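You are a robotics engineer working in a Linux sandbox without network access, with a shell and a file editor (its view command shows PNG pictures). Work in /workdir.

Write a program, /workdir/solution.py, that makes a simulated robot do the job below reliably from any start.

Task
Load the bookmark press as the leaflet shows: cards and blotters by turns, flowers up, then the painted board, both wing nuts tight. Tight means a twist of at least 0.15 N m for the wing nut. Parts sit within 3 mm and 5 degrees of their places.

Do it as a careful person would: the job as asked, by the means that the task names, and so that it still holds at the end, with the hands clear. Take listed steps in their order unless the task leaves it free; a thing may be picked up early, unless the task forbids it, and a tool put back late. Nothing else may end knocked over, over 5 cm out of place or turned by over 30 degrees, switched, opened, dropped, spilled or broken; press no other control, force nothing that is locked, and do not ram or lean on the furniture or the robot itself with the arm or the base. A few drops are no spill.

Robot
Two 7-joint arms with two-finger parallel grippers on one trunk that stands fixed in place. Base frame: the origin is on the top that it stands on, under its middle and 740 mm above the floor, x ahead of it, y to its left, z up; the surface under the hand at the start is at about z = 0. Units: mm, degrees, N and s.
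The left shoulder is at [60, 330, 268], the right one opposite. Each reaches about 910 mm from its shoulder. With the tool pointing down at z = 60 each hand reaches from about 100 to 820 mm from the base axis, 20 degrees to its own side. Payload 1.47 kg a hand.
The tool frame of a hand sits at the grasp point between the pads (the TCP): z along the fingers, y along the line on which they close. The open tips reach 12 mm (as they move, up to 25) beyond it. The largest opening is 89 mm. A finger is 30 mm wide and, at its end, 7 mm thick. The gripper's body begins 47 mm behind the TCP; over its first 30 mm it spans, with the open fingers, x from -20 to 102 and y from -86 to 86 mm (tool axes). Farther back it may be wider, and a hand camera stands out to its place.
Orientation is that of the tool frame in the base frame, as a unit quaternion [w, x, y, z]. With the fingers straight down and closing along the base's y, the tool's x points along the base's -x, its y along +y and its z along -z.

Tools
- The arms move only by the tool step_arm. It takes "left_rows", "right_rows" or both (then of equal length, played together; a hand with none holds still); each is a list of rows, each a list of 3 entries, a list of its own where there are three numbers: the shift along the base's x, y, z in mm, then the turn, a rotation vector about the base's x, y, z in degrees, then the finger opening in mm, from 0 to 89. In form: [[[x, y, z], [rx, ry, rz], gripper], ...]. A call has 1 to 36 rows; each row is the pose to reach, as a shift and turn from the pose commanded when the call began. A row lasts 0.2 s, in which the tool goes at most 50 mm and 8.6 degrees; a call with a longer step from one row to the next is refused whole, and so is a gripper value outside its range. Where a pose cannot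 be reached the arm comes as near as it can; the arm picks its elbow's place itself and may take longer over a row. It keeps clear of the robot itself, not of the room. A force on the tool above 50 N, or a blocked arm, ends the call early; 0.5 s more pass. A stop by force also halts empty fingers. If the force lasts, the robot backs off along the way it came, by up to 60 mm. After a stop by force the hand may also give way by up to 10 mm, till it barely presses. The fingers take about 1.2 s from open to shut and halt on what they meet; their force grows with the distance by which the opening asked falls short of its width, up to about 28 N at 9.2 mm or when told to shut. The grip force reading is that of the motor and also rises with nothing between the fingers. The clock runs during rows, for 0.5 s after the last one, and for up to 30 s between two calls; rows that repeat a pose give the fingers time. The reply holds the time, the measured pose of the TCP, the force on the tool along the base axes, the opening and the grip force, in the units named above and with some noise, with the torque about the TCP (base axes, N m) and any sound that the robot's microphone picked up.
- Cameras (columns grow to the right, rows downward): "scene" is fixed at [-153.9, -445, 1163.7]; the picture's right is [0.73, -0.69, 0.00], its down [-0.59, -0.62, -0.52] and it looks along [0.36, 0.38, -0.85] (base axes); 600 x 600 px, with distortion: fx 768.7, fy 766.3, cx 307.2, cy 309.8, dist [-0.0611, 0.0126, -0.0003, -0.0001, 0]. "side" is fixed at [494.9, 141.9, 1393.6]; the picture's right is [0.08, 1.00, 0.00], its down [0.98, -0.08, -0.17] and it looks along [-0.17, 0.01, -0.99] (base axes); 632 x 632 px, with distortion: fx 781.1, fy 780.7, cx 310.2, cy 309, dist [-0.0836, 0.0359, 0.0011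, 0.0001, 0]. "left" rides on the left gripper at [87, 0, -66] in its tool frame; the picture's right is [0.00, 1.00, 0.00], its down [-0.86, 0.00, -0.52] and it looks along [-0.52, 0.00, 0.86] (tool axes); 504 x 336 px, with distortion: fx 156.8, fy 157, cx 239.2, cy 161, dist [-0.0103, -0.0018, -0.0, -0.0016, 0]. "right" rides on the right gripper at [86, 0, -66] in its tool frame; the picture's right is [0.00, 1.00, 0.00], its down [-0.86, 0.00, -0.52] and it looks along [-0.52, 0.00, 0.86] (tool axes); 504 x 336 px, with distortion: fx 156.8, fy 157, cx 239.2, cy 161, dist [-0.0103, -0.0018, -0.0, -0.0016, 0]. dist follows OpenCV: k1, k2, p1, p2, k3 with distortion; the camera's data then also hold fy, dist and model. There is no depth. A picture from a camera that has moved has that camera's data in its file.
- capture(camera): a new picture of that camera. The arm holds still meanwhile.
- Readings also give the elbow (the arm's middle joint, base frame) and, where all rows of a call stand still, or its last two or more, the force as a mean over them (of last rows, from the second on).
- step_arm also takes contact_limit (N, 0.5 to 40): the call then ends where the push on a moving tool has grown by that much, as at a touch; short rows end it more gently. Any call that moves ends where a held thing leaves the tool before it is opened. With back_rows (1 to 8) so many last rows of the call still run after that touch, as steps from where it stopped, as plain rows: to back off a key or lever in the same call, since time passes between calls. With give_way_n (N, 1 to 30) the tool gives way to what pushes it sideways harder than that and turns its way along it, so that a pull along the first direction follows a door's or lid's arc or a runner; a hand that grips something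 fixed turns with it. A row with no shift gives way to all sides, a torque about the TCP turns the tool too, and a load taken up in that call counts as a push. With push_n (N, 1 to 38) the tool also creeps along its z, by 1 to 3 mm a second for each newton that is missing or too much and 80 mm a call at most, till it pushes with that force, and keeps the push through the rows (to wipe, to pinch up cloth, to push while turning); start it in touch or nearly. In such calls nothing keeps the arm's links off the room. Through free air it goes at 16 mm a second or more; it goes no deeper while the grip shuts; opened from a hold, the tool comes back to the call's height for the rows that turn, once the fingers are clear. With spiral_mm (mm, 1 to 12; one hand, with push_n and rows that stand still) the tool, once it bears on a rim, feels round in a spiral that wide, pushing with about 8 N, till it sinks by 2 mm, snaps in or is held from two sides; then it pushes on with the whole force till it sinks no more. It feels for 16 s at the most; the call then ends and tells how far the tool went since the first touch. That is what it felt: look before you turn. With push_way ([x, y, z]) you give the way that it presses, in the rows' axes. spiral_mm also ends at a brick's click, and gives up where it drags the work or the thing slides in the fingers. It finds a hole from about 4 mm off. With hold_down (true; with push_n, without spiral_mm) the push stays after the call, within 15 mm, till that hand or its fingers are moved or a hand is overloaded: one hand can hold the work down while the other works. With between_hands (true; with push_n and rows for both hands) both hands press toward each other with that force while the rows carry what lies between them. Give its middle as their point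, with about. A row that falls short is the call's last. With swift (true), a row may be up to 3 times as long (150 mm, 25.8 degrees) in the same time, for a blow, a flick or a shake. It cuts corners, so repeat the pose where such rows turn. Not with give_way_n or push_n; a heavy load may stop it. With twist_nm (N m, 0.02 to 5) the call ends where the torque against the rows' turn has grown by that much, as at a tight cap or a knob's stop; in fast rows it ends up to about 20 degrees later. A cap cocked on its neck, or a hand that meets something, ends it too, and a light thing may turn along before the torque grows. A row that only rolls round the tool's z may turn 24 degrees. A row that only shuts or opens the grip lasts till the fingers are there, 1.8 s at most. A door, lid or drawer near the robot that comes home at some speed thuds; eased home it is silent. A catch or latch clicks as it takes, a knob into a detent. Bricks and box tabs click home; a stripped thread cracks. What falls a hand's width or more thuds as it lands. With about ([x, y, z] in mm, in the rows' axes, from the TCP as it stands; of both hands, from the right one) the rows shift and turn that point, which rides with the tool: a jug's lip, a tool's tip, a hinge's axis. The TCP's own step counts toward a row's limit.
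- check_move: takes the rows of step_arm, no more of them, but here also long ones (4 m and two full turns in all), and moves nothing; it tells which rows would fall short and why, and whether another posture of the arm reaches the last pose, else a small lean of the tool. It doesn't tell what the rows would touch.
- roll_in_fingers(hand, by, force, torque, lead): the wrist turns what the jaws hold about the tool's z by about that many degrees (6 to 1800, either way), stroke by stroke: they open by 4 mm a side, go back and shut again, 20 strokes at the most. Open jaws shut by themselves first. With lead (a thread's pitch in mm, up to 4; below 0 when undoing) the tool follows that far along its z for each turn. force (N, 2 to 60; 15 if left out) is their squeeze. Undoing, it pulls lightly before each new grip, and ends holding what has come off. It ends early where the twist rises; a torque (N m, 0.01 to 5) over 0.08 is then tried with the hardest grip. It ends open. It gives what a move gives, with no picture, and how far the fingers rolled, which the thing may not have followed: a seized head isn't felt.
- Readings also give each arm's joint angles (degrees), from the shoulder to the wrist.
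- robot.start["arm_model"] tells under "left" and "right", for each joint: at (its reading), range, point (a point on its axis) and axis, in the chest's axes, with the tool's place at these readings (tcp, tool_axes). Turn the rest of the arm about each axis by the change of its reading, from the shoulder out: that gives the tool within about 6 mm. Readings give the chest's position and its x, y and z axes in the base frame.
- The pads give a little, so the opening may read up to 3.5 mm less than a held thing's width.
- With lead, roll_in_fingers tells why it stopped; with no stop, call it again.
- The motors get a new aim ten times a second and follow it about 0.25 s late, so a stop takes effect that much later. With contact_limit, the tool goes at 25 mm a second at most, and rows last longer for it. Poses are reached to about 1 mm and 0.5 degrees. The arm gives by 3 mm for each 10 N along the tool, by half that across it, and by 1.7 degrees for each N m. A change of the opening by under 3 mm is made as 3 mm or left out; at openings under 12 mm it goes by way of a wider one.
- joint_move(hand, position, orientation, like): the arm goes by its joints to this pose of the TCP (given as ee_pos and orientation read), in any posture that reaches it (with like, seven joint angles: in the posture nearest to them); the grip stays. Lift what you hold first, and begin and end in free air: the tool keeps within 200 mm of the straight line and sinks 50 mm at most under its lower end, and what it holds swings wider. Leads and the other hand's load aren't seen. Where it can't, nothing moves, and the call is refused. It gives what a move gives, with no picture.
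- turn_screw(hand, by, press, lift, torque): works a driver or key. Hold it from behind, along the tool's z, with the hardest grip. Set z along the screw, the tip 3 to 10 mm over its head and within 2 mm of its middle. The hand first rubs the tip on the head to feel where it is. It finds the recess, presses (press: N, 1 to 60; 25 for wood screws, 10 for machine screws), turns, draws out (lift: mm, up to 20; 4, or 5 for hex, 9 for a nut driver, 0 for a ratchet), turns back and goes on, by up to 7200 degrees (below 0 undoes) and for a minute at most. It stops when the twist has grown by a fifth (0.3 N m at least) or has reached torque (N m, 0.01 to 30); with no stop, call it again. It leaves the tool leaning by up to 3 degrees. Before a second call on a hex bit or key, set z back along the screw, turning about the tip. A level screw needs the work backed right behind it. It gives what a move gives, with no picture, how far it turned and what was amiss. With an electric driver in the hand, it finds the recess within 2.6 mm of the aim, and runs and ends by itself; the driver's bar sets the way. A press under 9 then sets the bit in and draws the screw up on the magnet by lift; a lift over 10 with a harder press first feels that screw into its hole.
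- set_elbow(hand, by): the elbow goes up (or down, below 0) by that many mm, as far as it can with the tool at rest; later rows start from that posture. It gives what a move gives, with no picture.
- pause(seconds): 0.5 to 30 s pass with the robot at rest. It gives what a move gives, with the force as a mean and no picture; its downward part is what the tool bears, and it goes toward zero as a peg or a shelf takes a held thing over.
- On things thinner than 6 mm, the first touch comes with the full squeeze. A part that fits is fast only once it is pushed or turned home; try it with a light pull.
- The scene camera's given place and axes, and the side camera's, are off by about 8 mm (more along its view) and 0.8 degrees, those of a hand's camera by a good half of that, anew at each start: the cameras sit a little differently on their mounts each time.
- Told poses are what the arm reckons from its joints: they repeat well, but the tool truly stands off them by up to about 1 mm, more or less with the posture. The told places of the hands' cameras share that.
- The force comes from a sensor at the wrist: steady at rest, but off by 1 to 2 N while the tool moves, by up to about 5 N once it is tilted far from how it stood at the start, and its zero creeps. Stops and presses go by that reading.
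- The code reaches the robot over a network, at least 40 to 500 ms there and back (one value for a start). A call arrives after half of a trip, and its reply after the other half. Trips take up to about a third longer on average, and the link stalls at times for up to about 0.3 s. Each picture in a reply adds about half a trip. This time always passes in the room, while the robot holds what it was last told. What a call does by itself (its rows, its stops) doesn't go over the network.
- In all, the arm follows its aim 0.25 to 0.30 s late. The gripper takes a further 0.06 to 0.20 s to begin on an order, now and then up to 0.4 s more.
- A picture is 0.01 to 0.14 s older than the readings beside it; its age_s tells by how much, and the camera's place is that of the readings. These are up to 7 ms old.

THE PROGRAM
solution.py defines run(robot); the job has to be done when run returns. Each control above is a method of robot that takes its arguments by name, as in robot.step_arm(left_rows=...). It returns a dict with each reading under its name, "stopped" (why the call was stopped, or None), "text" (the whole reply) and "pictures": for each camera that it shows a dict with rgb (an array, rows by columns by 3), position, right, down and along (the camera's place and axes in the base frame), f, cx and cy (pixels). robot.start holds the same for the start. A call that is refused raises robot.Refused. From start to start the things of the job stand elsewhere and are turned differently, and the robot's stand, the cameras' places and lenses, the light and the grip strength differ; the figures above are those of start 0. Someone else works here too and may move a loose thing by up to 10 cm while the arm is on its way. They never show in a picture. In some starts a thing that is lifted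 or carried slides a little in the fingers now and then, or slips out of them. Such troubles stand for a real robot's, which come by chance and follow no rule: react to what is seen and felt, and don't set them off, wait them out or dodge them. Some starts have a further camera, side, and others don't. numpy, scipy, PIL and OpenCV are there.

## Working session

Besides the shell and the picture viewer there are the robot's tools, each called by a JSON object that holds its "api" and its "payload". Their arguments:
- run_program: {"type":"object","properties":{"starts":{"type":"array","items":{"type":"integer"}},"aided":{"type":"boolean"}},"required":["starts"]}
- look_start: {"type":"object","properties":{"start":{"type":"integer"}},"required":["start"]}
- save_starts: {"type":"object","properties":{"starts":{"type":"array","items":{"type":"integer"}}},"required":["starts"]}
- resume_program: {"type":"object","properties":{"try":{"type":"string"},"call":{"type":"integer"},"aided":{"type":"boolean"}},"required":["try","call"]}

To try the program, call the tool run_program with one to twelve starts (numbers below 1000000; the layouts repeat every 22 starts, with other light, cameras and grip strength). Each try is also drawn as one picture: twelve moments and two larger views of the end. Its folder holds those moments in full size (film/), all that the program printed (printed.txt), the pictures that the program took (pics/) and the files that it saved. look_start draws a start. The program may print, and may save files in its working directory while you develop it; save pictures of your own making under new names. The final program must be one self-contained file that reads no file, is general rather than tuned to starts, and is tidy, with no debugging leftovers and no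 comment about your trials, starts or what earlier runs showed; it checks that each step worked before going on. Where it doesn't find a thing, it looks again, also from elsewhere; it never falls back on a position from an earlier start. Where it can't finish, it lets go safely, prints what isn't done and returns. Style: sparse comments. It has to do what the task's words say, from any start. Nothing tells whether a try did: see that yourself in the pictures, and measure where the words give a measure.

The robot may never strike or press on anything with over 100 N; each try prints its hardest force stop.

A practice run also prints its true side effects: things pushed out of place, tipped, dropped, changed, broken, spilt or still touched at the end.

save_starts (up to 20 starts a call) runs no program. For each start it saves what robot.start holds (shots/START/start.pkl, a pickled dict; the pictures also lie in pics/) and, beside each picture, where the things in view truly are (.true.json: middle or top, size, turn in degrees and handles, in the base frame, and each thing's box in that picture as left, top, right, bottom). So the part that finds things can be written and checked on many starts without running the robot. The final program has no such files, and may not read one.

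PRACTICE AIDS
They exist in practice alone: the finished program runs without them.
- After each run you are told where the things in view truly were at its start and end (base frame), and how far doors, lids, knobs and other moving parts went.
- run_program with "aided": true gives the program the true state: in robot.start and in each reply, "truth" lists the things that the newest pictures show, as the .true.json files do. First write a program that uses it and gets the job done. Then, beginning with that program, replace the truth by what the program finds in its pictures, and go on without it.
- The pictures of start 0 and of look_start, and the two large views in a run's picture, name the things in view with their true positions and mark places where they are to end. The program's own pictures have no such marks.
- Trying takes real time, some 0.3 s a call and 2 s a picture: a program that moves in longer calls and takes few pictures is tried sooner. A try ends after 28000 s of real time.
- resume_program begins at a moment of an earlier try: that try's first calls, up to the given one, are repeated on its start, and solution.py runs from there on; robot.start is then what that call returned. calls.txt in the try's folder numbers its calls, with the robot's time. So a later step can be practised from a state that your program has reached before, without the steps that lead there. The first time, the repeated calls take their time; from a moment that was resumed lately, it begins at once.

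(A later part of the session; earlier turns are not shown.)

```bash
cd /workdir && cat dev/src/h_nuts.py dev/src/z_run.py dev/dbg.py dev/build.py; cat dev/o.sh
```

```text
    # ------------------------------------------------------------ nuts

    def see_nut(self, arm, near):
        """The pose of the nut near this place, or None, and the relief round it."""
        shots = arm.views(near + grid([-16, 0, 16], [-16, 0, 16], [0]), 3, near[2] + np.array([68, 88, 108]), (0, 20))
        relief = Relief(shots, near, self.room)
        around = relief.at(near + grid([-12, 0, 12], [-12, 0, 12], [0]))
        floors = [z for z in (0, TRAY_FLOOR, self.room.press[2]) if z in around] or [0, TRAY_FLOOR]
        nut, score = fit_nut(shots, near, 12, floors)
        spilling = colour_share(shots, [GREY], middle_of(nut) + 29 * heading(np.arange(0, 360, 5.0)))
        dbg('nut', arm.side, near, nut, middle_of(nut), round(score, 2), round(spilling, 2), truth(arm, 'nut', near))
        return nut if score - 1.5 * spilling > 0.16 else None, relief

    def find_nut(self):
        while self.nuts:
            place = self.nuts.pop(0)
            nut, relief = self.see_nut(self.handiest(place), place)
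            if nut is not None:
                return nut, relief
        raise Trouble("no wing nut is to be seen")

    def nut_spots(self, arm, yaws):
        """A few free places where this arm can work on a nut, each with all the yaws."""
        places = grid(np.arange(160, 600, 15), np.arange(-600, 601, 15), [0])
        room = self.room.free_radius(places, self.taken())
        places, room = places[room > 36], room[room > 36]
        strain = arm.strain(offset(places[:, :1], places[:, 1:2], WING_GRIP_HEIGHT, np.arange(0, 360, 60)))
        costs = (3 * np.minimum(strain, 1.5).mean(1) + length(places - self.room.press[:3]) / 600 + np.exp((36 - room) / 15))
        spots = []
        for k in np.argsort(costs):
            if costs[k] < costs.min() + 0.8 and all(length(places[k] - spot) > 50 for spot in spots):
                spots.append(places[k])
        if not spots:
            raise Trouble("there is no free place for the nut")
        return np.vstack([offset(*spot, yaws) for spot in spots[:12]])

    def shift_nut(self, worker, nut, relief, daring):
        """Stands a nut on its hub if a hand can, else lays it where the worker will be able to; returns where."""
        hands, gaps, doubt = nut_grasps(nut, relief.at)
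        upright = axes_of(relative(hands, nut))[:, :, 2]
        pitches = np.clip(-np.degrees(np.arctan2(upright[:, 0], upright[:, 2])), LOWEST_PITCH, 45)
        stands = axes_of(compose(offset(pitch=pitches), relative(hands, nut)))[:, 2, 2] > 0.9
        costs = doubt + 2.0 * ~stands + daring * self.random.random(len(hands))
        few = np.argsort(costs)[:4000]
        few = few[doubt[few] < 9]
        options = [costs[few] + arm.strain(hands[few], NARROW_HAND) + 0.5 * (arm is not worker) for arm in self.arms]
        arm = self.arms[np.argmin([option.min(initial=np.inf) + self.whim() for option in options])]
        arm.grip(30)
        k = few[arm.approach(hands[few], costs[few], above=40)]
        hand = hands[k]
        dbg('grasp', arm.side, hand, round(gaps[k]), round(doubt[k], 2), stands[k])
        arm.grip(gaps[k])
        arm.move(backed(hand, 24), 10)
        if arm.feel(backed(hand, 4), 3) or arm.feel(hand - offset(z=1.5), 1):
            arm.rise(1.5)
        arm.grip(max(0, gaps[k] - 24))
        arm.load = "nut"
        arm.run(between([arm.aim, backed(arm.aim, 30)], 10))
        if not self.holds(arm):
            self.release(arm, NUT_OPEN)
            return middle_of(nut)
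        return self.lay_nut(arm, worker, relative(hand, nut), pitches[k] if stands[k] else hand[4])

    def lay_nut(self, arm, worker, held, pitch):
        spots = self.nut_spots(worker, np.arange(0, 360, 15))
        hands = offset(yaw=spots[:, 3], pitch=pitch)
        laid = compose(hands, held)
        hands[:, 2] = -to_world(hands, grid([-PAD_HALF, PAD_HALF], [0], [-tip_reach(arm.gap)]))[..., 2].min(1)
        hands[:, :2] = (spots[:, :3] - middle_of(laid))[:, :2]
        axis = axes_of(laid)[:, None, :, 2]
        then = offset(spots[:, :1], spots[:, 1:2], 25, bearing(axis) + [-20, 0, 20], STEEPEST_PITCH)
        cramped = self.room.free_radius(then[..., :3] + 105 * heading(then[..., 3]), []) < 15
        costs = np.minimum(worker.strain(then, NARROW_HAND) + cramped, 2).sum(1) * (axis[0, 0, 2] < 0.8)
        k = arm.approach(hands, costs, above=22)
        if arm.feel(hands[k] + offset(z=6), 3) or arm.sink(hands[k, 2] + 0.5, 1):
            arm.rise(0.5)
        self.release(arm, max(NUT_OPEN, arm.gap + 12))
        return spots[k, :3] + 7 * UP

    @staticmethod
    def wing_grasps(arm, nut):
        """Hand poses on a standing nut's wing tips, those on its wings' faces, and the cost of each pair."""
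        yaws, turns = grid([90, 270], [-90, 90]).T
        hands = offset(*nut[:2], nut[2] + WING_GRIP_HEIGHT, nut[3] + yaws + np.outer([0, 0.5, 1], turns))
        return hands[0], hands[2], arm.strain(hands, NARROW_HAND).sum(0)

    def is_handy(self, arm, nut, relief):
        sweep = nut[:3] + np.vstack([radius * heading(np.arange(0, 360, 10.0)) for radius in (10, 20, 30, 38)])
        return nut[5] == 0 and relief.at(sweep).max() < nut[2] + 7 and self.wing_grasps(arm, nut)[2].min() < 3

    def take_nut(self, arm, nut):
        """Centres a standing nut by its wing tips, then takes it by the faces of its wings."""
        tips, faces, costs = self.wing_grasps(arm, nut)
        arm.asked_gap = NUT_OPEN + 4
        k = arm.approach(tips, costs, above=25)
        arm.grip(NUT_OPEN + 4)
        arm.sink(tips[k, 2] - 3, 4)
        arm.grip(26)
        centred = arm.pose
        if abs(arm.gap - 2 * WING[:, 0].max()) > 2.5:
            raise Trouble("the nut does not stand between the fingers")
        arm.grip(NUT_OPEN + 4)
        arm.move(np.r_[centred[:2], faces[k, 2:]])
        arm.grip(0)
        arm.load = "nut"
        arm.held = relative(arm.pose, np.r_[centred[:2], nut[2], arm.pose[3:]])
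        dbg('taken', arm.held, truth(arm, 'nut', nut))
        arm.rise(30, 10)

    @staticmethod
    def on_wings(arm):
        return abs(arm.gap - 2 * WING_HALF) < 1.5

    @staticmethod
    def go_over_bolt(arm, hands, strains):
        """Goes above one of the poses from which a half turn is free; returns it."""
        for _ in range(3):
            k = arm.approach(hands, 3 * strains, above=22)
            if arm.can_follow(hands[k] + offset(z=-4, yaw=np.arange(3, -184, -31))):
                return hands[k]
            strains[k] = np.inf
        raise Trouble(f"the {arm.side} hand has no room to turn")

    def start_nut(self, arm, end):
        """Sets the held nut on the bolt's tip and turns it till a light pull shows it to be fast."""
        hands, strains = self.bolt_strains(arm, self.room.press, end)
        hands[:, 2] = BOLT_TOP
        hand = self.go_over_bolt(arm, compose(hands, inverse(arm.held)), strains)
        arm.sag = np.zeros(3)
        for spiral in (0, 4, 7):
            arm.move(hand + offset(z=7), 10)
            if not self.on_wings(arm):
                raise Trouble("the nut slipped")
            arm.stay(3)
            free = arm.force[2]
            arm.sink(hand[2] - 6, 1)
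            dbg('on bolt', arm.pose - hand, truth(arm, 'nut', hand), truth(arm, 'base'))
            if spiral:
                arm.stay(3, push_n=6, spiral_mm=spiral)
            start = np.r_[arm.pose[:2] if spiral else hand[:2], hand[2] - 2, hand[3:]]
            arm.load = None
            self.started.add(end)
            self.turn_nut(arm, start, 180, 5, 22, twist_nm=0.08)
            arm.move(np.r_[start[:2], arm.pose[2] + 5, arm.aim[3:]], 2)
            arm.stay(3)
            dbg('pull', free - arm.force[2], truth(arm, 'nut', hand), truth(arm, 'base'))
            if free - arm.force[2] > 0.6:
                arm.rise(-5, 2)
                return start
            arm.load = "nut"
            self.started.remove(end)
            arm.rise(10)
        raise Trouble("the nut does not catch the thread")

    @staticmethod
    def turn_nut(arm, start, by, push, step, **options):
        """Turns clockwise under a push. The push bends the arm aside, which is learnt and made up for."""
        shift = ((start - arm.aim)[:3] - push * arm.sag) * [1, 1, 0]
        yaws = np.r_[0, np.linspace(0, -by, int(np.ceil(by / step)) + 1), [-by] * 2]
        stopped = arm.play([[shift.tolist(), [0, 0, yaw], 0] for yaw in yaws.tolist()], push_n=push, **options)
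        if not stopped and push >= 10:
            arm.sag += 0.4 * ((arm.pose - start)[:3] - 0.15 * arm.force) / push
        return stopped

    def find_wings(self, arm, start):
        """Takes the wings of a nut on the bolt, near this pose; returns the pose that does, or None."""
        for above, yaw in grid([1.5, 4.5], [0, -60, -120]):
            hand = start + offset(z=above, yaw=yaw)
            arm.move(hand)
            arm.idle_twist += (arm.moment[2] - arm.idle_twist) / 3
            arm.grip(0)
            if self.on_wings(arm):
                return hand
            arm.grip(NUT_OPEN)
        return None

    def regrip(self, arm, start):
        """Lets go of the wings and takes them again half a turn back."""
        arm.asked_gap = NUT_OPEN
        arm.run(np.tile(np.r_[start[:2], arm.pose[2] + 1, arm.aim[3:]], (4, 1)))
        back = (start[3] - arm.aim[3] + 90) % 360 - 90
        arm.play([[[0, 0, 0], [0, 0, yaw], NUT_OPEN] for yaw in np.linspace(0, back, 10)[1:].tolist()])
        if self.find_wings(arm, start) is None:
            raise Trouble("the nut is not on the bolt")

    def screw_down(self, arm, start):
        """Turns the nut down by half turns, pressing so that the loose press doesn't turn along."""
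        strokes, twists = 0, None
        while strokes < 20:
            left = 180 - ((start[3] - arm.aim[3] + 90) % 360 - 90)
            if left < 5:
                if twists:
                    self.ease_off(arm, start)
                strokes += 1
                self.regrip(arm, start + offset(z=-min(6, strokes / 2)))
            elif twists is None:
                twists = [] if self.turn_nut(arm, start, left, 10, 22, twist_nm=0.08) else None
                dbg('stroke', strokes, arm.sag, truth(arm, 'nut', start), truth(arm, 'board'))
            else:
                self.turn_nut(arm, start, min(left, 8), 34, 3)
                twists.append(arm.moment[2] - arm.idle_twist)
                dbg('tighten', twists[-1], truth(arm, 'nut', start), truth(arm, 'board'))
                if twists[-1] >= TIGHT or len(twists) > 2 and min(twists[-3:]) >= TIGHT_ENOUGH:
                    self.ease_off(arm, start)
                    return self.release(arm, NUT_OPEN)
                if len(twists) > 12 or len(twists) > 4 and twists[-1] < 0.08:
                    twists = None
        self.ease_off(arm, start)
        raise Trouble("the nut does not get tight")

    @staticmethod
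    def ease_off(arm, start):
        ends = [arm.aim, np.r_[start[:2], arm.aim[2:]]]
        arm.run(np.linspace(*ends, 4)[[1, 2, 3, 3, 3, 3, 3, 3]], push_n=2)

    def fasten(self, end):
        def screwing_arm(place):
            return min(self.arms, key=lambda arm: self.bolt_strains(arm, self.room.press, end)[1].min()
                       + length(place[:2] - arm.links.shoulder[:2]) / 1000 + self.whim())

        if end in self.started:
            arm = screwing_arm(self.room.press)
            hands, strains = self.bolt_strains(arm, self.measure_press(arm, 3), end)
            start = self.go_over_bolt(arm, hands, strains)
            arm.grip(NUT_OPEN)
            if self.find_wings(arm, start) is not None:
                return self.screw_down(arm, start + offset(z=5))
            self.started.remove(end)
        nut, relief = self.find_nut()
        arm = screwing_arm(nut)
        self.measure_press(arm, 3)
        for attempt in range(8):
            handy = self.is_handy(arm, nut, relief)
            place = middle_of(nut) if handy else self.shift_nut(arm, nut, relief, 0.5 * max(0, attempt - 1))
            nut, relief = self.see_nut(arm, place)
            if nut is None:
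                raise Trouble("the nut is not where it should be")
            if self.is_handy(arm, nut, relief):
                self.take_nut(arm, nut)
                return self.screw_down(arm, self.start_nut(arm, end))
        raise Trouble("the nut does not stand up")


def run(robot):
    job = Job(robot)
    steps = list(job.steps())
    try:
        while steps:
            dbg('STEP', steps[0][0])
            job.persist(steps[0][1])
            steps.pop(0)
        print("The press is loaded and both wing nuts are tight.")
    except (Trouble, robot.Refused) as trouble:
        print(f"Stopped: {trouble}. Not done: {', '.join(name for name, _ in steps)}.")
    for finish in (job.let_go, job.arms[0].park, job.arms[1].park):
        try:
            finish()
        except (Trouble, robot.Refused) as trouble:
            print(f"Could not clear a hand: {trouble}.")


import pickle as _pk, time as _tm, os as _os
_out=[None]; _n=[0]; _t0=_tm.time()
np.set_printoptions(suppress=True,precision=2,linewidth=250,legacy='1.25')
def dbg(*a):
    if _out[0] is None: _out[0]=open('out.txt','w',buffering=1)
    if a[0]=='STEP': a+=('real',round(_tm.time()-_t0))
    print(*[' '.join(str(x).split()) if not isinstance(x,str) else x for x in a],file=_out[0])
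def keep(picture,arm):
    _n[0]+=1
    p=dict(picture); p['rgb']=cv2.imencode('.png',np.asarray(p['rgb']))[1]
    with open('shots.pkl','ab') as f: _pk.dump((p,arm.gains,arm.mount,arm.pose,arm.gap,arm.load in THICKNESS,arm.side,_T[0]),f)
    return _n[0]-1
_T=[[]]
def truth(arm,name,near=None):
    t=[t for t in _T[0] if name in t['name'] and 'tray' not in t['name']]
    if near is not None: t.sort(key=lambda t:np.linalg.norm(np.array(t['centre'][:2])-near[:2]))
    return ('T',t[0]['centre'],t[0]['yaw'],t[0]['tilt']) if t else ''
class _Spy:
    def __init__(s,r): s.r=r; s.start=r.start; s.Refused=r.Refused
    def __getattr__(s,n):
        def f(**k):
            r=getattr(s.r,n)(**k)
            if r.get('truth'): _T[0]=r['truth']
            if n=='check_move' and 'short' in r['text']: dbg('  check',r['text'][r['text'].find('('):][:90])
            return r
        return f
_run=run
def run(robot): _run(_Spy(robot))
import glob,sys,re
s=''.join(open(f).read() for f in sorted(glob.glob('/workdir/dev/src/*.py')))
if 'final' in sys.argv: s=''.join(l for l in s.splitlines(True) if not l.lstrip().startswith('dbg('))
else: s+=open('/workdir/dev/dbg.py').read()
for f in sys.argv[1:]:
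    if f.endswith('.py'): s+=open(f).read()
compile(s,'solution.py','exec'); open('/workdir/solution.py','w').write(s); print(s.count('\n'),'lines')
#!/bin/bash
# o.sh run pattern before after [max]
grep -v '^  elbow\|check (\|^spot\|^no route' /workdir/runs/$1/out.txt | sed -e 's/stopped in row/STOP/; s/ (\(left\|right\) hand)//; s/the force on the tool changed.*/touch/; s/; the commanded.*//; s/contact_limit/cl/' | awk '/^shot/{printf " #%s",$2; next}{printf "\n%s",$0}' | grep -m ${5:-1} -B $3 -A $4 -- "$2" | cut -c1-200
```

{"api": "run_program", "payload": {"starts": [2,7,15,18,4,6,11,12,14,16,17,20], "aided": true}}

```text
start 2: the program ran to its end; ended at 1768 s after 1059 calls; force stops 0; side effects: none; picture: runs/023_start2/film.png
truly, at the start (base frame, mm): press base middle [324.0, 97.0, 25.0], turned 17.0 degrees; corrugated card middle [242.0, 450.0, 20.0], turned -100.0 degrees; daisy blotter middle [259.0, -184.0, 19.0], turned -77.0 degrees; corrugated card middle [327.0, 436.0, 20.0], turned -100.0 degrees; fern blotter middle [343.0, -167.0, 19.0], turned -76.0 degrees; corrugated card middle [412.0, 422.0, 20.0], turned -100.0 degrees; painted board middle [348.0, -111.0, 26.0], turned -165.0 degrees; wing nut middle [199.0, -84.0, 11.0], turned -169.0 degrees; wing nut middle [170.0, -273.0, 9.0], turned -15.0 degrees; bookmark press leaflet middle [623.0, 36.0, 133.0], turned -87.0 degrees; blotter tray middle [319.0, -172.0, 9.0], turned -77.0 degrees
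truly, at the end (base frame, mm): press base middle [321.0, 107.0, 25.0], turned 27.0 degrees; corrugated card middle [321.0, 107.0, 29.0], turned -153.0 degrees; daisy blotter middle [320.0, 106.0, 19.0], turned 27.0 degrees; corrugated card middle [321.0, 107.0, 22.0], turned -153.0 degrees; fern blotter middle [321.0, 107.0, 26.0], turned 27.0 degrees; corrugated card middle [321.0, 106.0, 16.0], turned -153.0 degrees; painted board middle [321.0, 107.0, 37.0], turned -153.0 degrees; wing nut middle [394.0, 144.0, 52.0], turned -87.0 degrees; wing nut middle [248.0, 70.0, 52.0], turned -68.0 degrees; card tray middle [327.0, 436.0, 9.0], turned -100.0 degrees
Looking again: the card slipped out.
Looking again: the right hand did not arrive (stopped in row 5 (right hand): the held thing left the tool; the commanded pose is now the measured one).
Looking again: the right hand did not arrive (stopped in row 3 (right hand): the held thing left the tool; the commanded pose is now the measured one).
Looking again: no wing nut is to be seen.
The press is loaded and both wing nuts are tight.

start 7: the program ran to its end; ended at 1297 s after 884 calls; force stops 0; side effects: none; picture: runs/023_start7/film.png
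truly, at the start (base frame, mm): press base middle [292.0, 150.0, 25.0], turned -17.0 degrees; corrugated card middle [130.0, 530.0, 20.0], turned -91.0 degrees; daisy blotter middle [219.0, -72.0, 19.0], turned -94.0 degrees; corrugated card middle [216.0, 529.0, 20.0], turned -91.0 degrees; fern blotter middle [305.0, -78.0, 19.0], turned -94.0 degrees; corrugated card middle [302.0, 528.0, 20.0], turned -91.0 degrees; painted board middle [337.0, -56.0, 26.0], turned 13.0 degrees; wing nut middle [137.0, 151.0, 5.0], turned -65.0 degrees; wing nut middle [152.0, -96.0, 11.0], turned -74.0 degrees; bookmark press leaflet middle [567.0, 166.0, 133.0], turned -88.0 degrees; blotter tray middle [281.0, -77.0, 9.0], turned -94.0 degrees
truly, at the end (base frame, mm): press base middle [293.0, 163.0, 25.0], turned -11.0 degrees; corrugated card middle [293.0, 163.0, 29.0], turned 169.0 degrees; daisy blotter middle [292.0, 163.0, 19.0], turned 169.0 degrees; corrugated card middle [293.0, 163.0, 22.0], turned 169.0 degrees; fern blotter middle [293.0, 163.0, 26.0], turned -11.0 degrees; corrugated card middle [293.0, 164.0, 16.0], turned 169.0 degrees; painted board middle [294.0, 163.0, 37.0], turned -11.0 degrees; wing nut middle [374.0, 148.0, 52.0], turned -163.0 degrees; wing nut middle [213.0, 178.0, 52.0], turned 136.0 degrees; card tray middle [216.0, 529.0, 9.0], turned -91.0 degrees
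Looking again: the left hand did not arrive (stopped in row 14 (left hand): the held thing left the tool; the commanded pose is now the measured one).
Looking again: the right hand did not arrive (stopped in row 11 (right hand): the held thing left the tool; the commanded pose is now the measured one).
The press is loaded and both wing nuts are tight.

start 15: the program ran to its end; ended at 2127 s after 3717 calls; force stops 0; side effects: none; picture: runs/023_start15/film.png
truly, at the start (base frame, mm): press base middle [388.0, -115.0, 25.0], turned -149.0 degrees; corrugated card middle [196.0, 136.0, 20.0], turned -95.0 degrees; daisy blotter middle [293.0, -430.0, 19.0], turned -90.0 degrees; corrugated card middle [282.0, 128.0, 20.0], turned -95.0 degrees; fern blotter middle [379.0, -430.0, 19.0], turned -90.0 degrees; corrugated card middle [368.0, 120.0, 20.0], turned -95.0 degrees; painted board middle [406.0, -452.0, 26.0], turned 102.0 degrees; wing nut middle [153.0, -346.0, 5.0], turned 10.0 degrees; wing nut middle [363.0, -635.0, 5.0], turned 23.0 degrees; bookmark press leaflet middle [625.0, -166.0, 133.0], turned -91.0 degrees; card tray middle [282.0, 128.0, 9.0], turned -95.0 degrees; blotter tray middle [355.0, -430.0, 9.0], turned -90.0 degrees
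truly, at the end (base frame, mm): press base middle [383.0, -108.0, 25.0], turned -144.0 degrees; corrugated card middle [383.0, -108.0, 29.0], turned -144.0 degrees; daisy blotter middle [383.0, -108.0, 19.0], turned 36.0 degrees; corrugated card middle [384.0, -107.0, 22.0], turned -145.0 degrees; fern blotter middle [384.0, -107.0, 26.0], turned 36.0 degrees; corrugated card middle [383.0, -108.0, 16.0], turned -144.0 degrees; painted board middle [383.0, -108.0, 37.0], turned -144.0 degrees; wing nut middle [153.0, -346.0, 5.0], turned 10.0 degrees; wing nut middle [317.0, -156.0, 52.0], turned 79.0 degrees; blotter tray middle [355.0, -430.0, 9.0], turned -90.0 degrees
Looking again: the right hand finds no way there.
Looking again: the right hand finds no way there.
Looking again: the right hand finds no way there.
Looking again: the right hand finds no way there.
Looking again: the right hand finds no way there.
Looking again: the right hand finds no way there.
Looking again: the right hand finds no way there.
Looking again: the right hand finds no way there.
Looking again: the right hand finds no way there.
Looking again: the left hand finds no way there.
Looking again: the right hand finds no way there.
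Stopped: the right hand finds no way there. Not done: the second wing nut.

start 18: the program ran to its end; ended at 1054 s after 707 calls; force stops 0; side effects: none; picture: runs/023_start18/film.png
truly, at the start (base frame, mm): press base middle [349.0, -154.0, 25.0], turned 91.0 degrees; corrugated card middle [186.0, 107.0, 20.0], turned -84.0 degrees; daisy blotter middle [271.0, -471.0, 19.0], turned -89.0 degrees; corrugated card middle [272.0, 117.0, 20.0], turned -84.0 degrees; fern blotter middle [357.0, -470.0, 24.0], turned -89.0 degrees; corrugated card middle [357.0, 127.0, 20.0], turned -84.0 degrees; painted board middle [412.0, -542.0, 24.0], turned 84.0 degrees; wing nut middle [211.0, -443.0, 11.0], turned -77.0 degrees; wing nut middle [218.0, -620.0, 9.0], turned -57.0 degrees; bookmark press leaflet middle [618.0, -201.0, 133.0], turned -93.0 degrees; card tray middle [272.0, 117.0, 9.0], turned -84.0 degrees
truly, at the end (base frame, mm): press base middle [349.0, -153.0, 25.0], turned 90.0 degrees; corrugated card middle [349.0, -153.0, 29.0], turned -90.0 degrees; daisy blotter middle [349.0, -152.0, 19.0], turned -90.0 degrees; corrugated card middle [349.0, -152.0, 22.0], turned -90.0 degrees; fern blotter middle [349.0, -152.0, 26.0], turned -90.0 degrees; corrugated card middle [349.0, -152.0, 16.0], turned -91.0 degrees; painted board middle [349.0, -152.0, 37.0], turned 90.0 degrees; wing nut middle [349.0, -235.0, 52.0], turned -136.0 degrees; wing nut middle [349.0, -71.0, 52.0], turned 101.0 degrees; blotter tray middle [333.0, -470.0, 9.0], turned -89.0 degrees
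The press is loaded and both wing nuts are tight.

start 4: the program ran to its end; ended at 1391 s after 745 calls; force stops 0; side effects: none; picture: runs/023_start4/film.png
truly, at the start (base frame, mm): press base middle [406.0, 124.0, 25.0], turned 168.0 degrees; corrugated card middle [241.0, 348.0, 20.0], turned -77.0 degrees; daisy blotter middle [293.0, -130.0, 19.0], turned -90.0 degrees; corrugated card middle [324.0, 367.0, 20.0], turned -77.0 degrees; fern blotter middle [379.0, -130.0, 19.0], turned -90.0 degrees; corrugated card middle [408.0, 386.0, 20.0], turned -77.0 degrees; painted board middle [434.0, -154.0, 26.0], turned 0.0 degrees; wing nut middle [141.0, -26.0, 5.0], turned -119.0 degrees; wing nut middle [114.0, -143.0, 5.0], turned -69.0 degrees; bookmark press leaflet middle [629.0, 131.0, 133.0], turned -89.0 degrees; blotter tray middle [355.0, -130.0, 9.0], turned -90.0 degrees; card tray middle [324.0, 367.0, 9.0], turned -77.0 degrees
truly, at the end (base frame, mm): press base middle [364.0, 121.0, 25.0], turned 170.0 degrees; corrugated card middle [364.0, 120.0, 22.0], turned -11.0 degrees; daisy blotter middle [363.0, 121.0, 19.0], turned -11.0 degrees; corrugated card middle [364.0, 120.0, 29.0], turned 169.0 degrees; fern blotter middle [364.0, 121.0, 26.0], turned -10.0 degrees; corrugated card middle [364.0, 120.0, 16.0], turned 169.0 degrees; painted board middle [364.0, 120.0, 37.0], turned -11.0 degrees; wing nut middle [284.0, 135.0, 52.0], turned 104.0 degrees; wing nut middle [445.0, 106.0, 52.0], turned 70.0 degrees; card tray middle [324.0, 367.0, 9.0], turned -77.0 degrees
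The press is loaded and both wing nuts are tight.

start 6: the program ran to its end; ended at 1340 s after 941 calls; force stops 0; side effects: none; picture: runs/023_start6/film.png
truly, at the start (base frame, mm): press base middle [121.0, 191.0, 25.0], turned 21.0 degrees; corrugated card middle [242.0, 451.0, 20.0], turned -87.0 degrees; daisy blotter middle [293.0, -130.0, 19.0], turned -90.0 degrees; corrugated card middle [327.0, 455.0, 20.0], turned -87.0 degrees; fern blotter middle [379.0, -131.0, 25.0], turned -90.0 degrees; corrugated card middle [413.0, 459.0, 20.0], turned -87.0 degrees; painted board middle [450.0, -189.0, 24.0], turned -122.0 degrees; wing nut middle [131.0, -95.0, 5.0], turned 78.0 degrees; wing nut middle [63.0, -100.0, 5.0], turned 176.0 degrees; bookmark press leaflet middle [628.0, 168.0, 133.0], turned -91.0 degrees; blotter tray middle [355.0, -130.0, 9.0], turned -90.0 degrees; card tray middle [327.0, 455.0, 9.0], turned -87.0 degrees
truly, at the end (base frame, mm): press base middle [240.0, 145.0, 25.0], turned 26.0 degrees; corrugated card middle [239.0, 145.0, 29.0], turned -155.0 degrees; daisy blotter middle [239.0, 144.0, 19.0], turned -154.0 degrees; corrugated card middle [239.0, 145.0, 22.0], turned -154.0 degrees; fern blotter middle [239.0, 145.0, 26.0], turned 25.0 degrees; corrugated card middle [239.0, 145.0, 16.0], turned -154.0 degrees; painted board middle [239.0, 145.0, 37.0], turned 25.0 degrees; wing nut middle [166.0, 110.0, 52.0], turned 108.0 degrees; wing nut middle [314.0, 180.0, 52.0], turned 109.0 degrees; card tray middle [327.0, 455.0, 9.0], turned -87.0 degrees
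Looking again: the press is not as it should be.
Looking again: the press is not as it should be.
Looking again: the left hand did not arrive (stopped in row 1 (left hand): the held thing left the tool; the commanded pose is now the measured one).
The press is loaded and both wing nuts are tight.

start 11: the program ran to its end; ended at 1201 s after 765 calls; force stops 0; side effects: none; picture: runs/023_start11/film.png
truly, at the start (base frame, mm): press base middle [242.0, 171.0, 25.0], turned -86.0 degrees; corrugated card middle [256.0, 456.0, 20.0], turned -83.0 degrees; daisy blotter middle [249.0, -118.0, 19.0], turned -96.0 degrees; corrugated card middle [342.0, 467.0, 20.0], turned -83.0 degrees; fern blotter middle [335.0, -128.0, 20.0], turned -96.0 degrees; corrugated card middle [427.0, 477.0, 20.0], turned -83.0 degrees; painted board middle [388.0, -162.0, 25.0], turned -113.0 degrees; wing nut middle [147.0, -81.0, 8.0], turned 119.0 degrees; wing nut middle [201.0, -346.0, 5.0], turned 147.0 degrees; blotter tray middle [311.0, -125.0, 9.0], turned -96.0 degrees; bookmark press leaflet middle [630.0, 248.0, 133.0], turned -91.0 degrees
truly, at the end (base frame, mm): press base middle [240.0, 170.0, 25.0], turned -86.0 degrees; corrugated card middle [241.0, 169.0, 29.0], turned -86.0 degrees; daisy blotter middle [241.0, 169.0, 19.0], turned -86.0 degrees; corrugated card middle [241.0, 169.0, 22.0], turned -86.0 degrees; fern blotter middle [241.0, 169.0, 26.0], turned -86.0 degrees; corrugated card middle [240.0, 170.0, 16.0], turned -86.0 degrees; painted board middle [241.0, 169.0, 37.0], turned -86.0 degrees; wing nut middle [247.0, 88.0, 52.0], turned 110.0 degrees; wing nut middle [234.0, 251.0, 52.0], turned 71.0 degrees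; card tray middle [342.0, 467.0, 9.0], turned -83.0 degrees
The press is loaded and both wing nuts are tight.

start 12: the program ran to its end; ended at 1238 s after 708 calls; force stops 0; side effects: none; picture: runs/023_start12/film.png
truly, at the start (base frame, mm): press base middle [259.0, 121.0, 25.0], turned 178.0 degrees; corrugated card middle [234.0, 470.0, 20.0], turned -111.0 degrees; daisy blotter middle [292.0, -130.0, 19.0], turned -89.0 degrees; corrugated card middle [315.0, 439.0, 20.0], turned -111.0 degrees; fern blotter middle [379.0, -130.0, 19.0], turned -90.0 degrees; corrugated card middle [395.0, 409.0, 20.0], turned -111.0 degrees; painted board middle [408.0, -83.0, 26.0], turned 4.0 degrees; wing nut middle [69.0, 99.0, 5.0], turned -136.0 degrees; wing nut middle [69.0, -102.0, 5.0], turned 98.0 degrees; blotter tray middle [355.0, -130.0, 9.0], turned -90.0 degrees; bookmark press leaflet middle [625.0, 156.0, 133.0], turned -90.0 degrees
truly, at the end (base frame, mm): press base middle [262.0, 113.0, 25.0], turned -174.0 degrees; corrugated card middle [262.0, 113.0, 29.0], turned -174.0 degrees; daisy blotter middle [262.0, 113.0, 19.0], turned 6.0 degrees; corrugated card middle [262.0, 113.0, 22.0], turned -174.0 degrees; fern blotter middle [262.0, 113.0, 26.0], turned 6.0 degrees; corrugated card middle [262.0, 113.0, 16.0], turned -174.0 degrees; painted board middle [262.0, 113.0, 37.0], turned 7.0 degrees; wing nut middle [343.0, 122.0, 52.0], turned -155.0 degrees; wing nut middle [180.0, 104.0, 52.0], turned 110.0 degrees; card tray middle [315.0, 439.0, 9.0], turned -111.0 degrees
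The press is loaded and both wing nuts are tight.

start 14: the program ran to its end; ended at 1389 s after 950 calls; force stops 0; side effects: none; picture: runs/023_start14/film.png
truly, at the start (base frame, mm): press base middle [226.0, 199.0, 25.0], turned 21.0 degrees; corrugated card middle [203.0, 513.0, 20.0], turned -97.0 degrees; daisy blotter middle [293.0, -80.0, 19.0], turned -90.0 degrees; corrugated card middle [289.0, 502.0, 20.0], turned -97.0 degrees; fern blotter middle [379.0, -80.0, 25.0], turned -90.0 degrees; corrugated card middle [374.0, 491.0, 20.0], turned -97.0 degrees; painted board middle [417.0, 35.0, 20.0], turned 68.0 degrees; wing nut middle [127.0, 80.0, 5.0], turned 173.0 degrees; wing nut middle [215.0, -272.0, 5.0], turned 128.0 degrees; blotter tray middle [355.0, -80.0, 9.0], turned -90.0 degrees; bookmark press leaflet middle [627.0, 185.0, 133.0], turned -89.0 degrees
truly, at the end (base frame, mm): press base middle [244.0, 183.0, 25.0], turned 15.0 degrees; corrugated card middle [245.0, 183.0, 22.0], turned -166.0 degrees; daisy blotter middle [245.0, 183.0, 19.0], turned -166.0 degrees; corrugated card middle [245.0, 183.0, 29.0], turned -166.0 degrees; fern blotter middle [245.0, 183.0, 26.0], turned 14.0 degrees; corrugated card middle [244.0, 183.0, 16.0], turned -165.0 degrees; painted board middle [245.0, 183.0, 37.0], turned 14.0 degrees; wing nut middle [165.0, 162.0, 52.0], turned -34.0 degrees; wing nut middle [324.0, 204.0, 52.0], turned 109.0 degrees; card tray middle [289.0, 502.0, 9.0], turned -97.0 degrees
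Looking again: the left hand did not arrive (stopped in row 19 (left hand): the held thing left the tool; the commanded pose is now the measured one).
Looking again: the left hand did not arrive (stopped in row 6 (left hand): the held thing left the tool; the commanded pose is now the measured one).
The press is loaded and both wing nuts are tight.

start 16: the program ran to its end; ended at 1721 s after 1156 calls; force stops 0; side effects: none; picture: runs/023_start16/film.png
truly, at the start (base frame, mm): press base middle [380.0, 106.0, 25.0], turned -110.0 degrees; corrugated card middle [241.0, 390.0, 20.0], turned -83.0 degrees; daisy blotter middle [293.0, -180.0, 19.0], turned -90.0 degrees; corrugated card middle [326.0, 401.0, 20.0], turned -83.0 degrees; fern blotter middle [379.0, -180.0, 20.0], turned -90.0 degrees; corrugated card middle [412.0, 411.0, 20.0], turned -83.0 degrees; painted board middle [439.0, -165.0, 25.0], turned -80.0 degrees; wing nut middle [83.0, -97.0, 5.0], turned 111.0 degrees; wing nut middle [285.0, -360.0, 5.0], turned -63.0 degrees; bookmark press leaflet middle [629.0, 135.0, 133.0], turned -90.0 degrees; blotter tray middle [355.0, -180.0, 9.0], turned -90.0 degrees
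truly, at the end (base frame, mm): press base middle [381.0, 106.0, 25.0], turned -94.0 degrees; corrugated card middle [381.0, 105.0, 22.0], turned 86.0 degrees; daisy blotter middle [380.0, 106.0, 19.0], turned -94.0 degrees; corrugated card middle [381.0, 105.0, 29.0], turned 86.0 degrees; fern blotter middle [381.0, 105.0, 26.0], turned -94.0 degrees; corrugated card middle [380.0, 106.0, 16.0], turned -94.0 degrees; painted board middle [381.0, 105.0, 37.0], turned 86.0 degrees; wing nut middle [375.0, 25.0, 52.0], turned 123.0 degrees; wing nut middle [386.0, 188.0, 52.0], turned -162.0 degrees; card tray middle [326.0, 401.0, 9.0], turned -83.0 degrees
Looking again: the left hand did not arrive (stopped in row 8 (left hand): the held thing left the tool; the commanded pose is now the measured one).
Looking again: the card does not go over the bolts.
Looking again: the right hand did not arrive (stopped in row 3 (right hand): the held thing left the tool; the commanded pose is now the measured one).
Looking again: the right hand did not arrive (stopped in row 3 (right hand): the held thing left the tool; the commanded pose is now the measured one).
Looking again: the nut does not stand between the fingers.
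The press is loaded and both wing nuts are tight.

start 17: the program ran to its end; ended at 1279 s after 766 calls; force stops 0; side effects: none; picture: runs/023_start17/film.png
truly, at the start (base frame, mm): press base middle [275.0, 200.0, 25.0], turned -30.0 degrees; corrugated card middle [203.0, 485.0, 20.0], turned -96.0 degrees; daisy blotter middle [293.0, -130.0, 19.0], turned -90.0 degrees; corrugated card middle [289.0, 476.0, 20.0], turned -96.0 degrees; fern blotter middle [379.0, -130.0, 19.0], turned -90.0 degrees; corrugated card middle [374.0, 467.0, 20.0], turned -96.0 degrees; painted board middle [447.0, -153.0, 25.0], turned -13.0 degrees; wing nut middle [260.0, 53.0, 5.0], turned -164.0 degrees; wing nut middle [69.0, -144.0, 5.0], turned -96.0 degrees; blotter tray middle [355.0, -130.0, 9.0], turned -90.0 degrees; bookmark press leaflet middle [624.0, 150.0, 133.0], turned -90.0 degrees
truly, at the end (base frame, mm): press base middle [300.0, 172.0, 25.0], turned -24.0 degrees; corrugated card middle [299.0, 172.0, 29.0], turned 156.0 degrees; daisy blotter middle [299.0, 172.0, 19.0], turned -24.0 degrees; corrugated card middle [299.0, 171.0, 22.0], turned 156.0 degrees; fern blotter middle [299.0, 172.0, 26.0], turned -24.0 degrees; corrugated card middle [299.0, 172.0, 16.0], turned 156.0 degrees; painted board middle [299.0, 172.0, 37.0], turned 156.0 degrees; wing nut middle [375.0, 139.0, 52.0], turned -165.0 degrees; wing nut middle [225.0, 205.0, 52.0], turned -106.0 degrees; card tray middle [289.0, 476.0, 9.0], turned -96.0 degrees
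The press is loaded and both wing nuts are tight.

start 20: the program ran to its end; ended at 2264 s after 1558 calls; force stops 0; side effects: none; picture: runs/023_start20/film.png
truly, at the start (base frame, mm): press base middle [289.0, 62.0, 25.0], turned 15.0 degrees; corrugated card middle [223.0, 298.0, 20.0], turned -87.0 degrees; daisy blotter middle [293.0, -230.0, 19.0], turned -90.0 degrees; corrugated card middle [309.0, 302.0, 20.0], turned -87.0 degrees; fern blotter middle [379.0, -230.0, 19.0], turned -90.0 degrees; corrugated card middle [395.0, 305.0, 20.0], turned -87.0 degrees; painted board middle [427.0, -243.0, 26.0], turned 77.0 degrees; wing nut middle [35.0, -84.0, 5.0], turned -103.0 degrees; wing nut middle [123.0, -255.0, 5.0], turned 8.0 degrees; bookmark press leaflet middle [627.0, 62.0, 133.0], turned -91.0 degrees; blotter tray middle [355.0, -230.0, 9.0], turned -90.0 degrees
truly, at the end (base frame, mm): press base middle [282.0, 58.0, 25.0], turned 13.0 degrees; corrugated card middle [282.0, 58.0, 22.0], turned 12.0 degrees; daisy blotter middle [282.0, 58.0, 19.0], turned 12.0 degrees; corrugated card middle [282.0, 57.0, 29.0], turned -168.0 degrees; fern blotter middle [282.0, 58.0, 26.0], turned 12.0 degrees; corrugated card middle [282.0, 58.0, 16.0], turned -168.0 degrees; painted board middle [282.0, 58.0, 37.0], turned -168.0 degrees; wing nut middle [202.0, 40.0, 52.0], turned -80.0 degrees; wing nut middle [127.0, -285.0, 5.0], turned 91.0 degrees; blotter tray middle [355.0, -230.0, 9.0], turned -90.0 degrees; card tray middle [309.0, 302.0, 9.0], turned -87.0 degrees
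Looking again: the left hand did not arrive (out of reach).
Looking again: the left hand did not arrive (out of reach).
Looking again: the left hand did not arrive (stopped in row 2 (left hand): the arm was blocked (forearm on something outside); the commanded pose is now the measured one).
Looking again: the left hand did not arrive (stopped in row 16 (left hand): the arm was blocked (forearm on something outside); the commanded pose is now the measured one).
Looking again: the left hand did not arrive (out of reach).
Looking again: the left hand did not arrive (out of reach).
Looking again: the left hand did not arrive (out of reach).
Looking again: the left hand did not arrive (stopped in row 2 (left hand): the arm was blocked (forearm on something outside); the commanded pose is now the measured one).
Looking again: the left hand did not arrive (stopped in row 2 (left hand): the arm was blocked (forearm on something outside); the commanded pose is now the measured one).
Looking again: the left hand did not arrive (stopped in row 2 (left hand): the arm was blocked (forearm on something outside); the commanded pose is now the measured one).
Looking again: the left hand finds no way there.
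Stopped: the left hand finds no way there. Not done: the second wing nut.
```

```bash
cd /workdir && dev/o.sh 023_start15 'STEP the second wing' 0 70
```

```text
STEP the second wing nut real 1206
  r 753.1 [ 385.3 -515. 330.4 149.73 -0.12 -0.44] 46.1 [0.5, 0.2, 0.4] 0.01   
  l 756.5 [ 67.5 485.6 75.4 139.67 20.3 -0.21] 88.7 [-0.8, -0.2, -0.1] 0.04   
  raised [ -91.5 -40.3 -15.1 176.7 3.1 58.5 -143.7] [ 67. 485.8 75.1 139.96 19.97 -0.04] #98
  l 760.5 [155.8 452.2 75.1 99.73 20.09 0.08] 88.7 [-0.9, 0.1, -0.4] 0.04    #99
  l 764.8 [ 350.4 457.3 104.1 -178.85 0. -0.11] 88.7 [-0.3, -0.1, 0.0] 0.0   
  l 768.8 [349.8 463.3 104.9 -53.39 0.1 -0.05] 88.7 [-0.2, 0.1, 0.2] -0.01   
  l 773.5 [113.8 467.6 74.7 20.45 20.04 -0.13] 88.7 [0.0, 0.1, -0.2] 0.0   
  raised [-66.5 -41.8 17. 177.2 0. 60.1 144.9] [113.8 467.8 74.6 20.21 20.05 -0.17] #100
nut left [ 94. 394. 7.] [ 83.72 384.87 0. 158.41 0. 0. ] [ 83.72 384.87 9. ] 0.16 0.08 ('T', [317.0, -156.0, 52.0], 79.0, 0)
  r 777.6 [ 385.6 -514.9 330.2 149.73 -0.22 0.06] 88.4 [0.2, -0.3, 0.7] 0.01   
  l 782.9 [ 330.4 600.3 330.2 -135.23 0.12 0.3 ] 88.7 [-0.3, -0.1, 0.3] 0.0   
  r 786.6 [ 202.2 -268. 75. 79.85 20.35 -0.09] 88.4 [-1.0, -0.1, 1.6] 0.07   
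  raised [ 30.7 -40.9 12.5 177.2 -5.6 58.6 142.8] [ 202.6 -267.8 75.1 79.88 20.04 0.11] #101
  r 791.1 [ 218.2 -359.6 75.1 39.76 20.11 -0.08] 88.4 [-0.8, -0.2, 1.1] 0.05    #102
  r 796.4 [ 350.4 -349.9 104.7 173.69 0.01 0.11] 88.4 [0.4, -0.3, 0.5] 0.0   
  r 801.2 [ 221.5 -341.3 75.1 -60.13 20.18 -0.1 ] 88.4 [0.5, 0.3, -0.7] 0.03   
  raised [ -5.5 -39.4 -18.5 176.1 1.6 57.2 -139.4] [ 221.5 -341.2 74.8 -60.09 19.95 -0.24] #103
nut right [ 156. -344. 7.] [ 151.54 -338.13 8.61 9.82 0. 113. ] [ 152.95 -346.29 5.09] 0.64 0.0 ('T', [153.0, -346.0, 5.0], 10.0, 113)
  r 807.4 [ 430.7 -165.6 110.5 -59.9 -0.14 0.21] 88.4 [0.3, 0.0, 0.2] 0.01    #104
  r 811.6 [ 386.1 -139.4 110.3 -153.4 -0.03 0.11] 88.4 [0.4, -0.2, 0.5] 0.01   
  r 814.7 [ 344.3 -115.3 109.8 119.9 0.31 0.08] 88.4 [0.7, -0.2, 0.4] 0.02    #105
  r 817.8 [ 406.3 -120.2 110.4 -159.96 -0.09 -0.13] 88.4 [0.2, -0.1, 0.5] 0.0    #106
fit board 3 [ 383.12 -108. 42.79 35.42 -0.24 0.04] 0.87 0.98 0.56
bolts 3 3
press right 6 [ 383.12 -108. 41. 35.42 0. 0. ]  ('T', [383.0, -108.0, 25.0], -144.0, 0)
  r 820.5 [ 406.1 -120.1 110.4 -160.08 0.02 -0.11] 30.4 [0.3, -0.3, 0.7] 0.01   
  r 827.2 [ 344.5 -44.8 329.5 -135.23 -0.15 0.06] 30.4 [0.4, 0.2, 0.0] 0.01   
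unwind right [ 11.8 -17.1 28.4 115.4 8. 79.9 -7.1]
  joints [ 45.02 -14.73 0. 115.48 0. 79.24 0.03] [ 43.2 -14.7 1.6 115.5 0.3 79.2 -0.1]
  r 834.8 [ 345.2 -45.5 330.9 -134.61 -0.04 0.11] 30.4 [0.3, 0.0, 0.4] 0.02   
unwind right [ 43.1 -14.8 1.6 115.4 0.3 79.4 -0.7]
  r 840.9 [ 345.2 -45.4 330.8 -134.61 -0.04 0.11] 30.4 [0.3, 0.1, 0.3] 0.02   
unwind right [ 43.1 -14.8 1.6 115.4 0.3 79.4 -0.7]
TROUBLE the right hand finds no way there
  r 842.1 [ 345.2 -45.5 330.8 -134.61 -0.04 0.11] 48.4 [0.2, -0.2, 0.2] 0.02   
  r 843.1 [ 345.2 -45.8 360.5 -134.72 -0.04 0.11] 48.4 [0.3, 0.1, -0.1] 0.01   
  r 846.8 [ 385.6 -514.6 330.1 150.2 -0.03 -0.11] 48.4 [0.3, 0.0, 0.4] 0.01   
  joints [-29.62 -20.39 0. 120.53 0. 79.86 0.39] [-29.9 -20.6 0.2 120.7 0.1 79.7 0.2]
  r 850.7 [ 385.3 -515.4 330.1 150.09 0.22 -0.06] 88.4 [0.5, -0.1, 0.4] 0.01   
  r 853.2 [ 327.9 -461. 246.3 90.22 24.99 -0.12] 88.4 [-0.8, -0.5, 1.5] 0.07   
  raised [-25.8 -43.1 14.2 153.3 -16.1 63. 81.5] [ 327.5 -460.9 247. 90.24 24.91 -0.03] #107
  r 856.4 [ 328.4 -236.9 235.7 93.87 17.25 0.09] 88.4 [-0.5, -0.4, 1.2] 0.04   
  raised [ 13.1 -33.1 15.3 144.9 -7.9 74. 114.4] [ 328.7 -237.7 235.5 93.78 17.24 0.08] #108
  r 860.5 [325.3 -6.1 239.9 103.7 24.49 -0.02] 88.4 [-0.7, -0.3, 1.6] 0.06    #109
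  r 863.0 [193.4 -22.3 161.5 103.51 21.53 -0.24] 88.4 [-0.4, -0.7, 1.6] 0.04    #110
  r 866.4 [ 385.1 -515. 330.2 150.09 -0.09 -0.33] 88.4 [0.7, 0.2, 0.4] 0.01   
  joints [-29.62 -20.39 0. 120.53 0. 79.86 0.39] [-29.7 -20.3 0. 120.4 0.1 80. 0.3]
  l 871.0 [327.5 460.5 243.9 -90.59 25.07 -0.05] 88.7 [0.8, 0.4, 0.7] 0.05   
  raised [-24.2 -42.9 13. 153.9 -17.3 62.7 82.5] [327.4 460.8 243.8 -90.57 24.99 0.04] #111
  l 874.6 [ 357.6 269.2 244.5 -104.84 23.38 0.08] 88.7 [0.7, 0.0, 0.5] 0.04   
  raised [ 7.2 -33.1 17.8 145.2 -14.5 70.2 102.6] [ 357.7 269.1 244.4 -104.84 23.38 0.08] #112
  l 878.6 [316.8 39.4 227. -96.43 19.24 -0.1 ] 88.7 [0.3, 0.0, 0.7] 0.01    #113
  l 880.9 [ 198.5 14.7 170.3 -106.96 18.7 0.09] 88.7 [0.3, 0.0, 1.0] 0.01    #114
room (-748.0, 444.0) -890.0 532.0 -168.0 0.6891468
  l 890.3 [ 330.1 599.4 329.8 -134.97 0.11 0.04] 88.7 [0.2, -0.1, 0.3] -0.01   
  joints [-45.02 -18.83 0. 119.18 0. 79.65 -0.02] [-43.9 -18.7 -0.9 119. -0.3 79.9 0.1]
  r 895.8 [338.7 -56.8 110.8 120. 0.26 -0.02] 88.4 [0.5, -0.2, 0.1] 0.01    #115
  r 901.1 [ 348.1 -144.2 109.4 -79.86 -0. 0. ] 88.4 [0.4, 0.2, 0.1] 0.01    #116
fit board 2 [ 383.06 -108.26 42.6 35.44 0. 0.05] 0.95 1.0 0.58
bolts 1 1
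press right 6 [ 383.06 -108.26 41. 35.44 0. 0. ]  ('T', [383.0, -108.0, 25.0], -144.0, 0)
survey True {}
  r 905.6 [ 206.2 -402.2 75.4 -79.88 20.36 -0.08] 88.4 [1.1, 0.2, -1.0] 0.05    #117
  r 907.4 [ 149.8 -456.6 74.8 -100.18 20.17 -0.25] 88.4 [1.5, 0.2, -1.3] 0.06   
  raised [ -54.2 -38.8 -17.7 175.5 -0.3 58.9 -146.4] [ 150.1 -456.4 74.9 -99.98 20.03 -0.03] #118
  r 911.6 [ 225.4 -341.6 75.4 -60.08 20.19 0.17] 88.4 [0.8, 0.6, -1.1] 0.06    #119
nut right [ 160. -344. 7.] [ 152.1 -338.07 8.61 9.84 0. 113. ] [ 153.51 -346.23 5.09] 0.65 0.0 ('T', [153.0, -346.0, 5.0], 10.0, 113)
  r 915.5 [ 427.7 -158.6 110. -60.1 0.2 -0.11] 88.4 [0.9, -0.2, 0.1] 0.01    #120
  r 918.8 [ 382.9 -133.7 109.4 -149.98 -0.11 -0.03] 88.4 [0.6, 0.0, 0.3] 0.01   
  r 921.8 [ 339. -108.3 110. 119.9 0.1 -0.06] 88.4 [0.5, -0.1, 0.1] 0.01   
```

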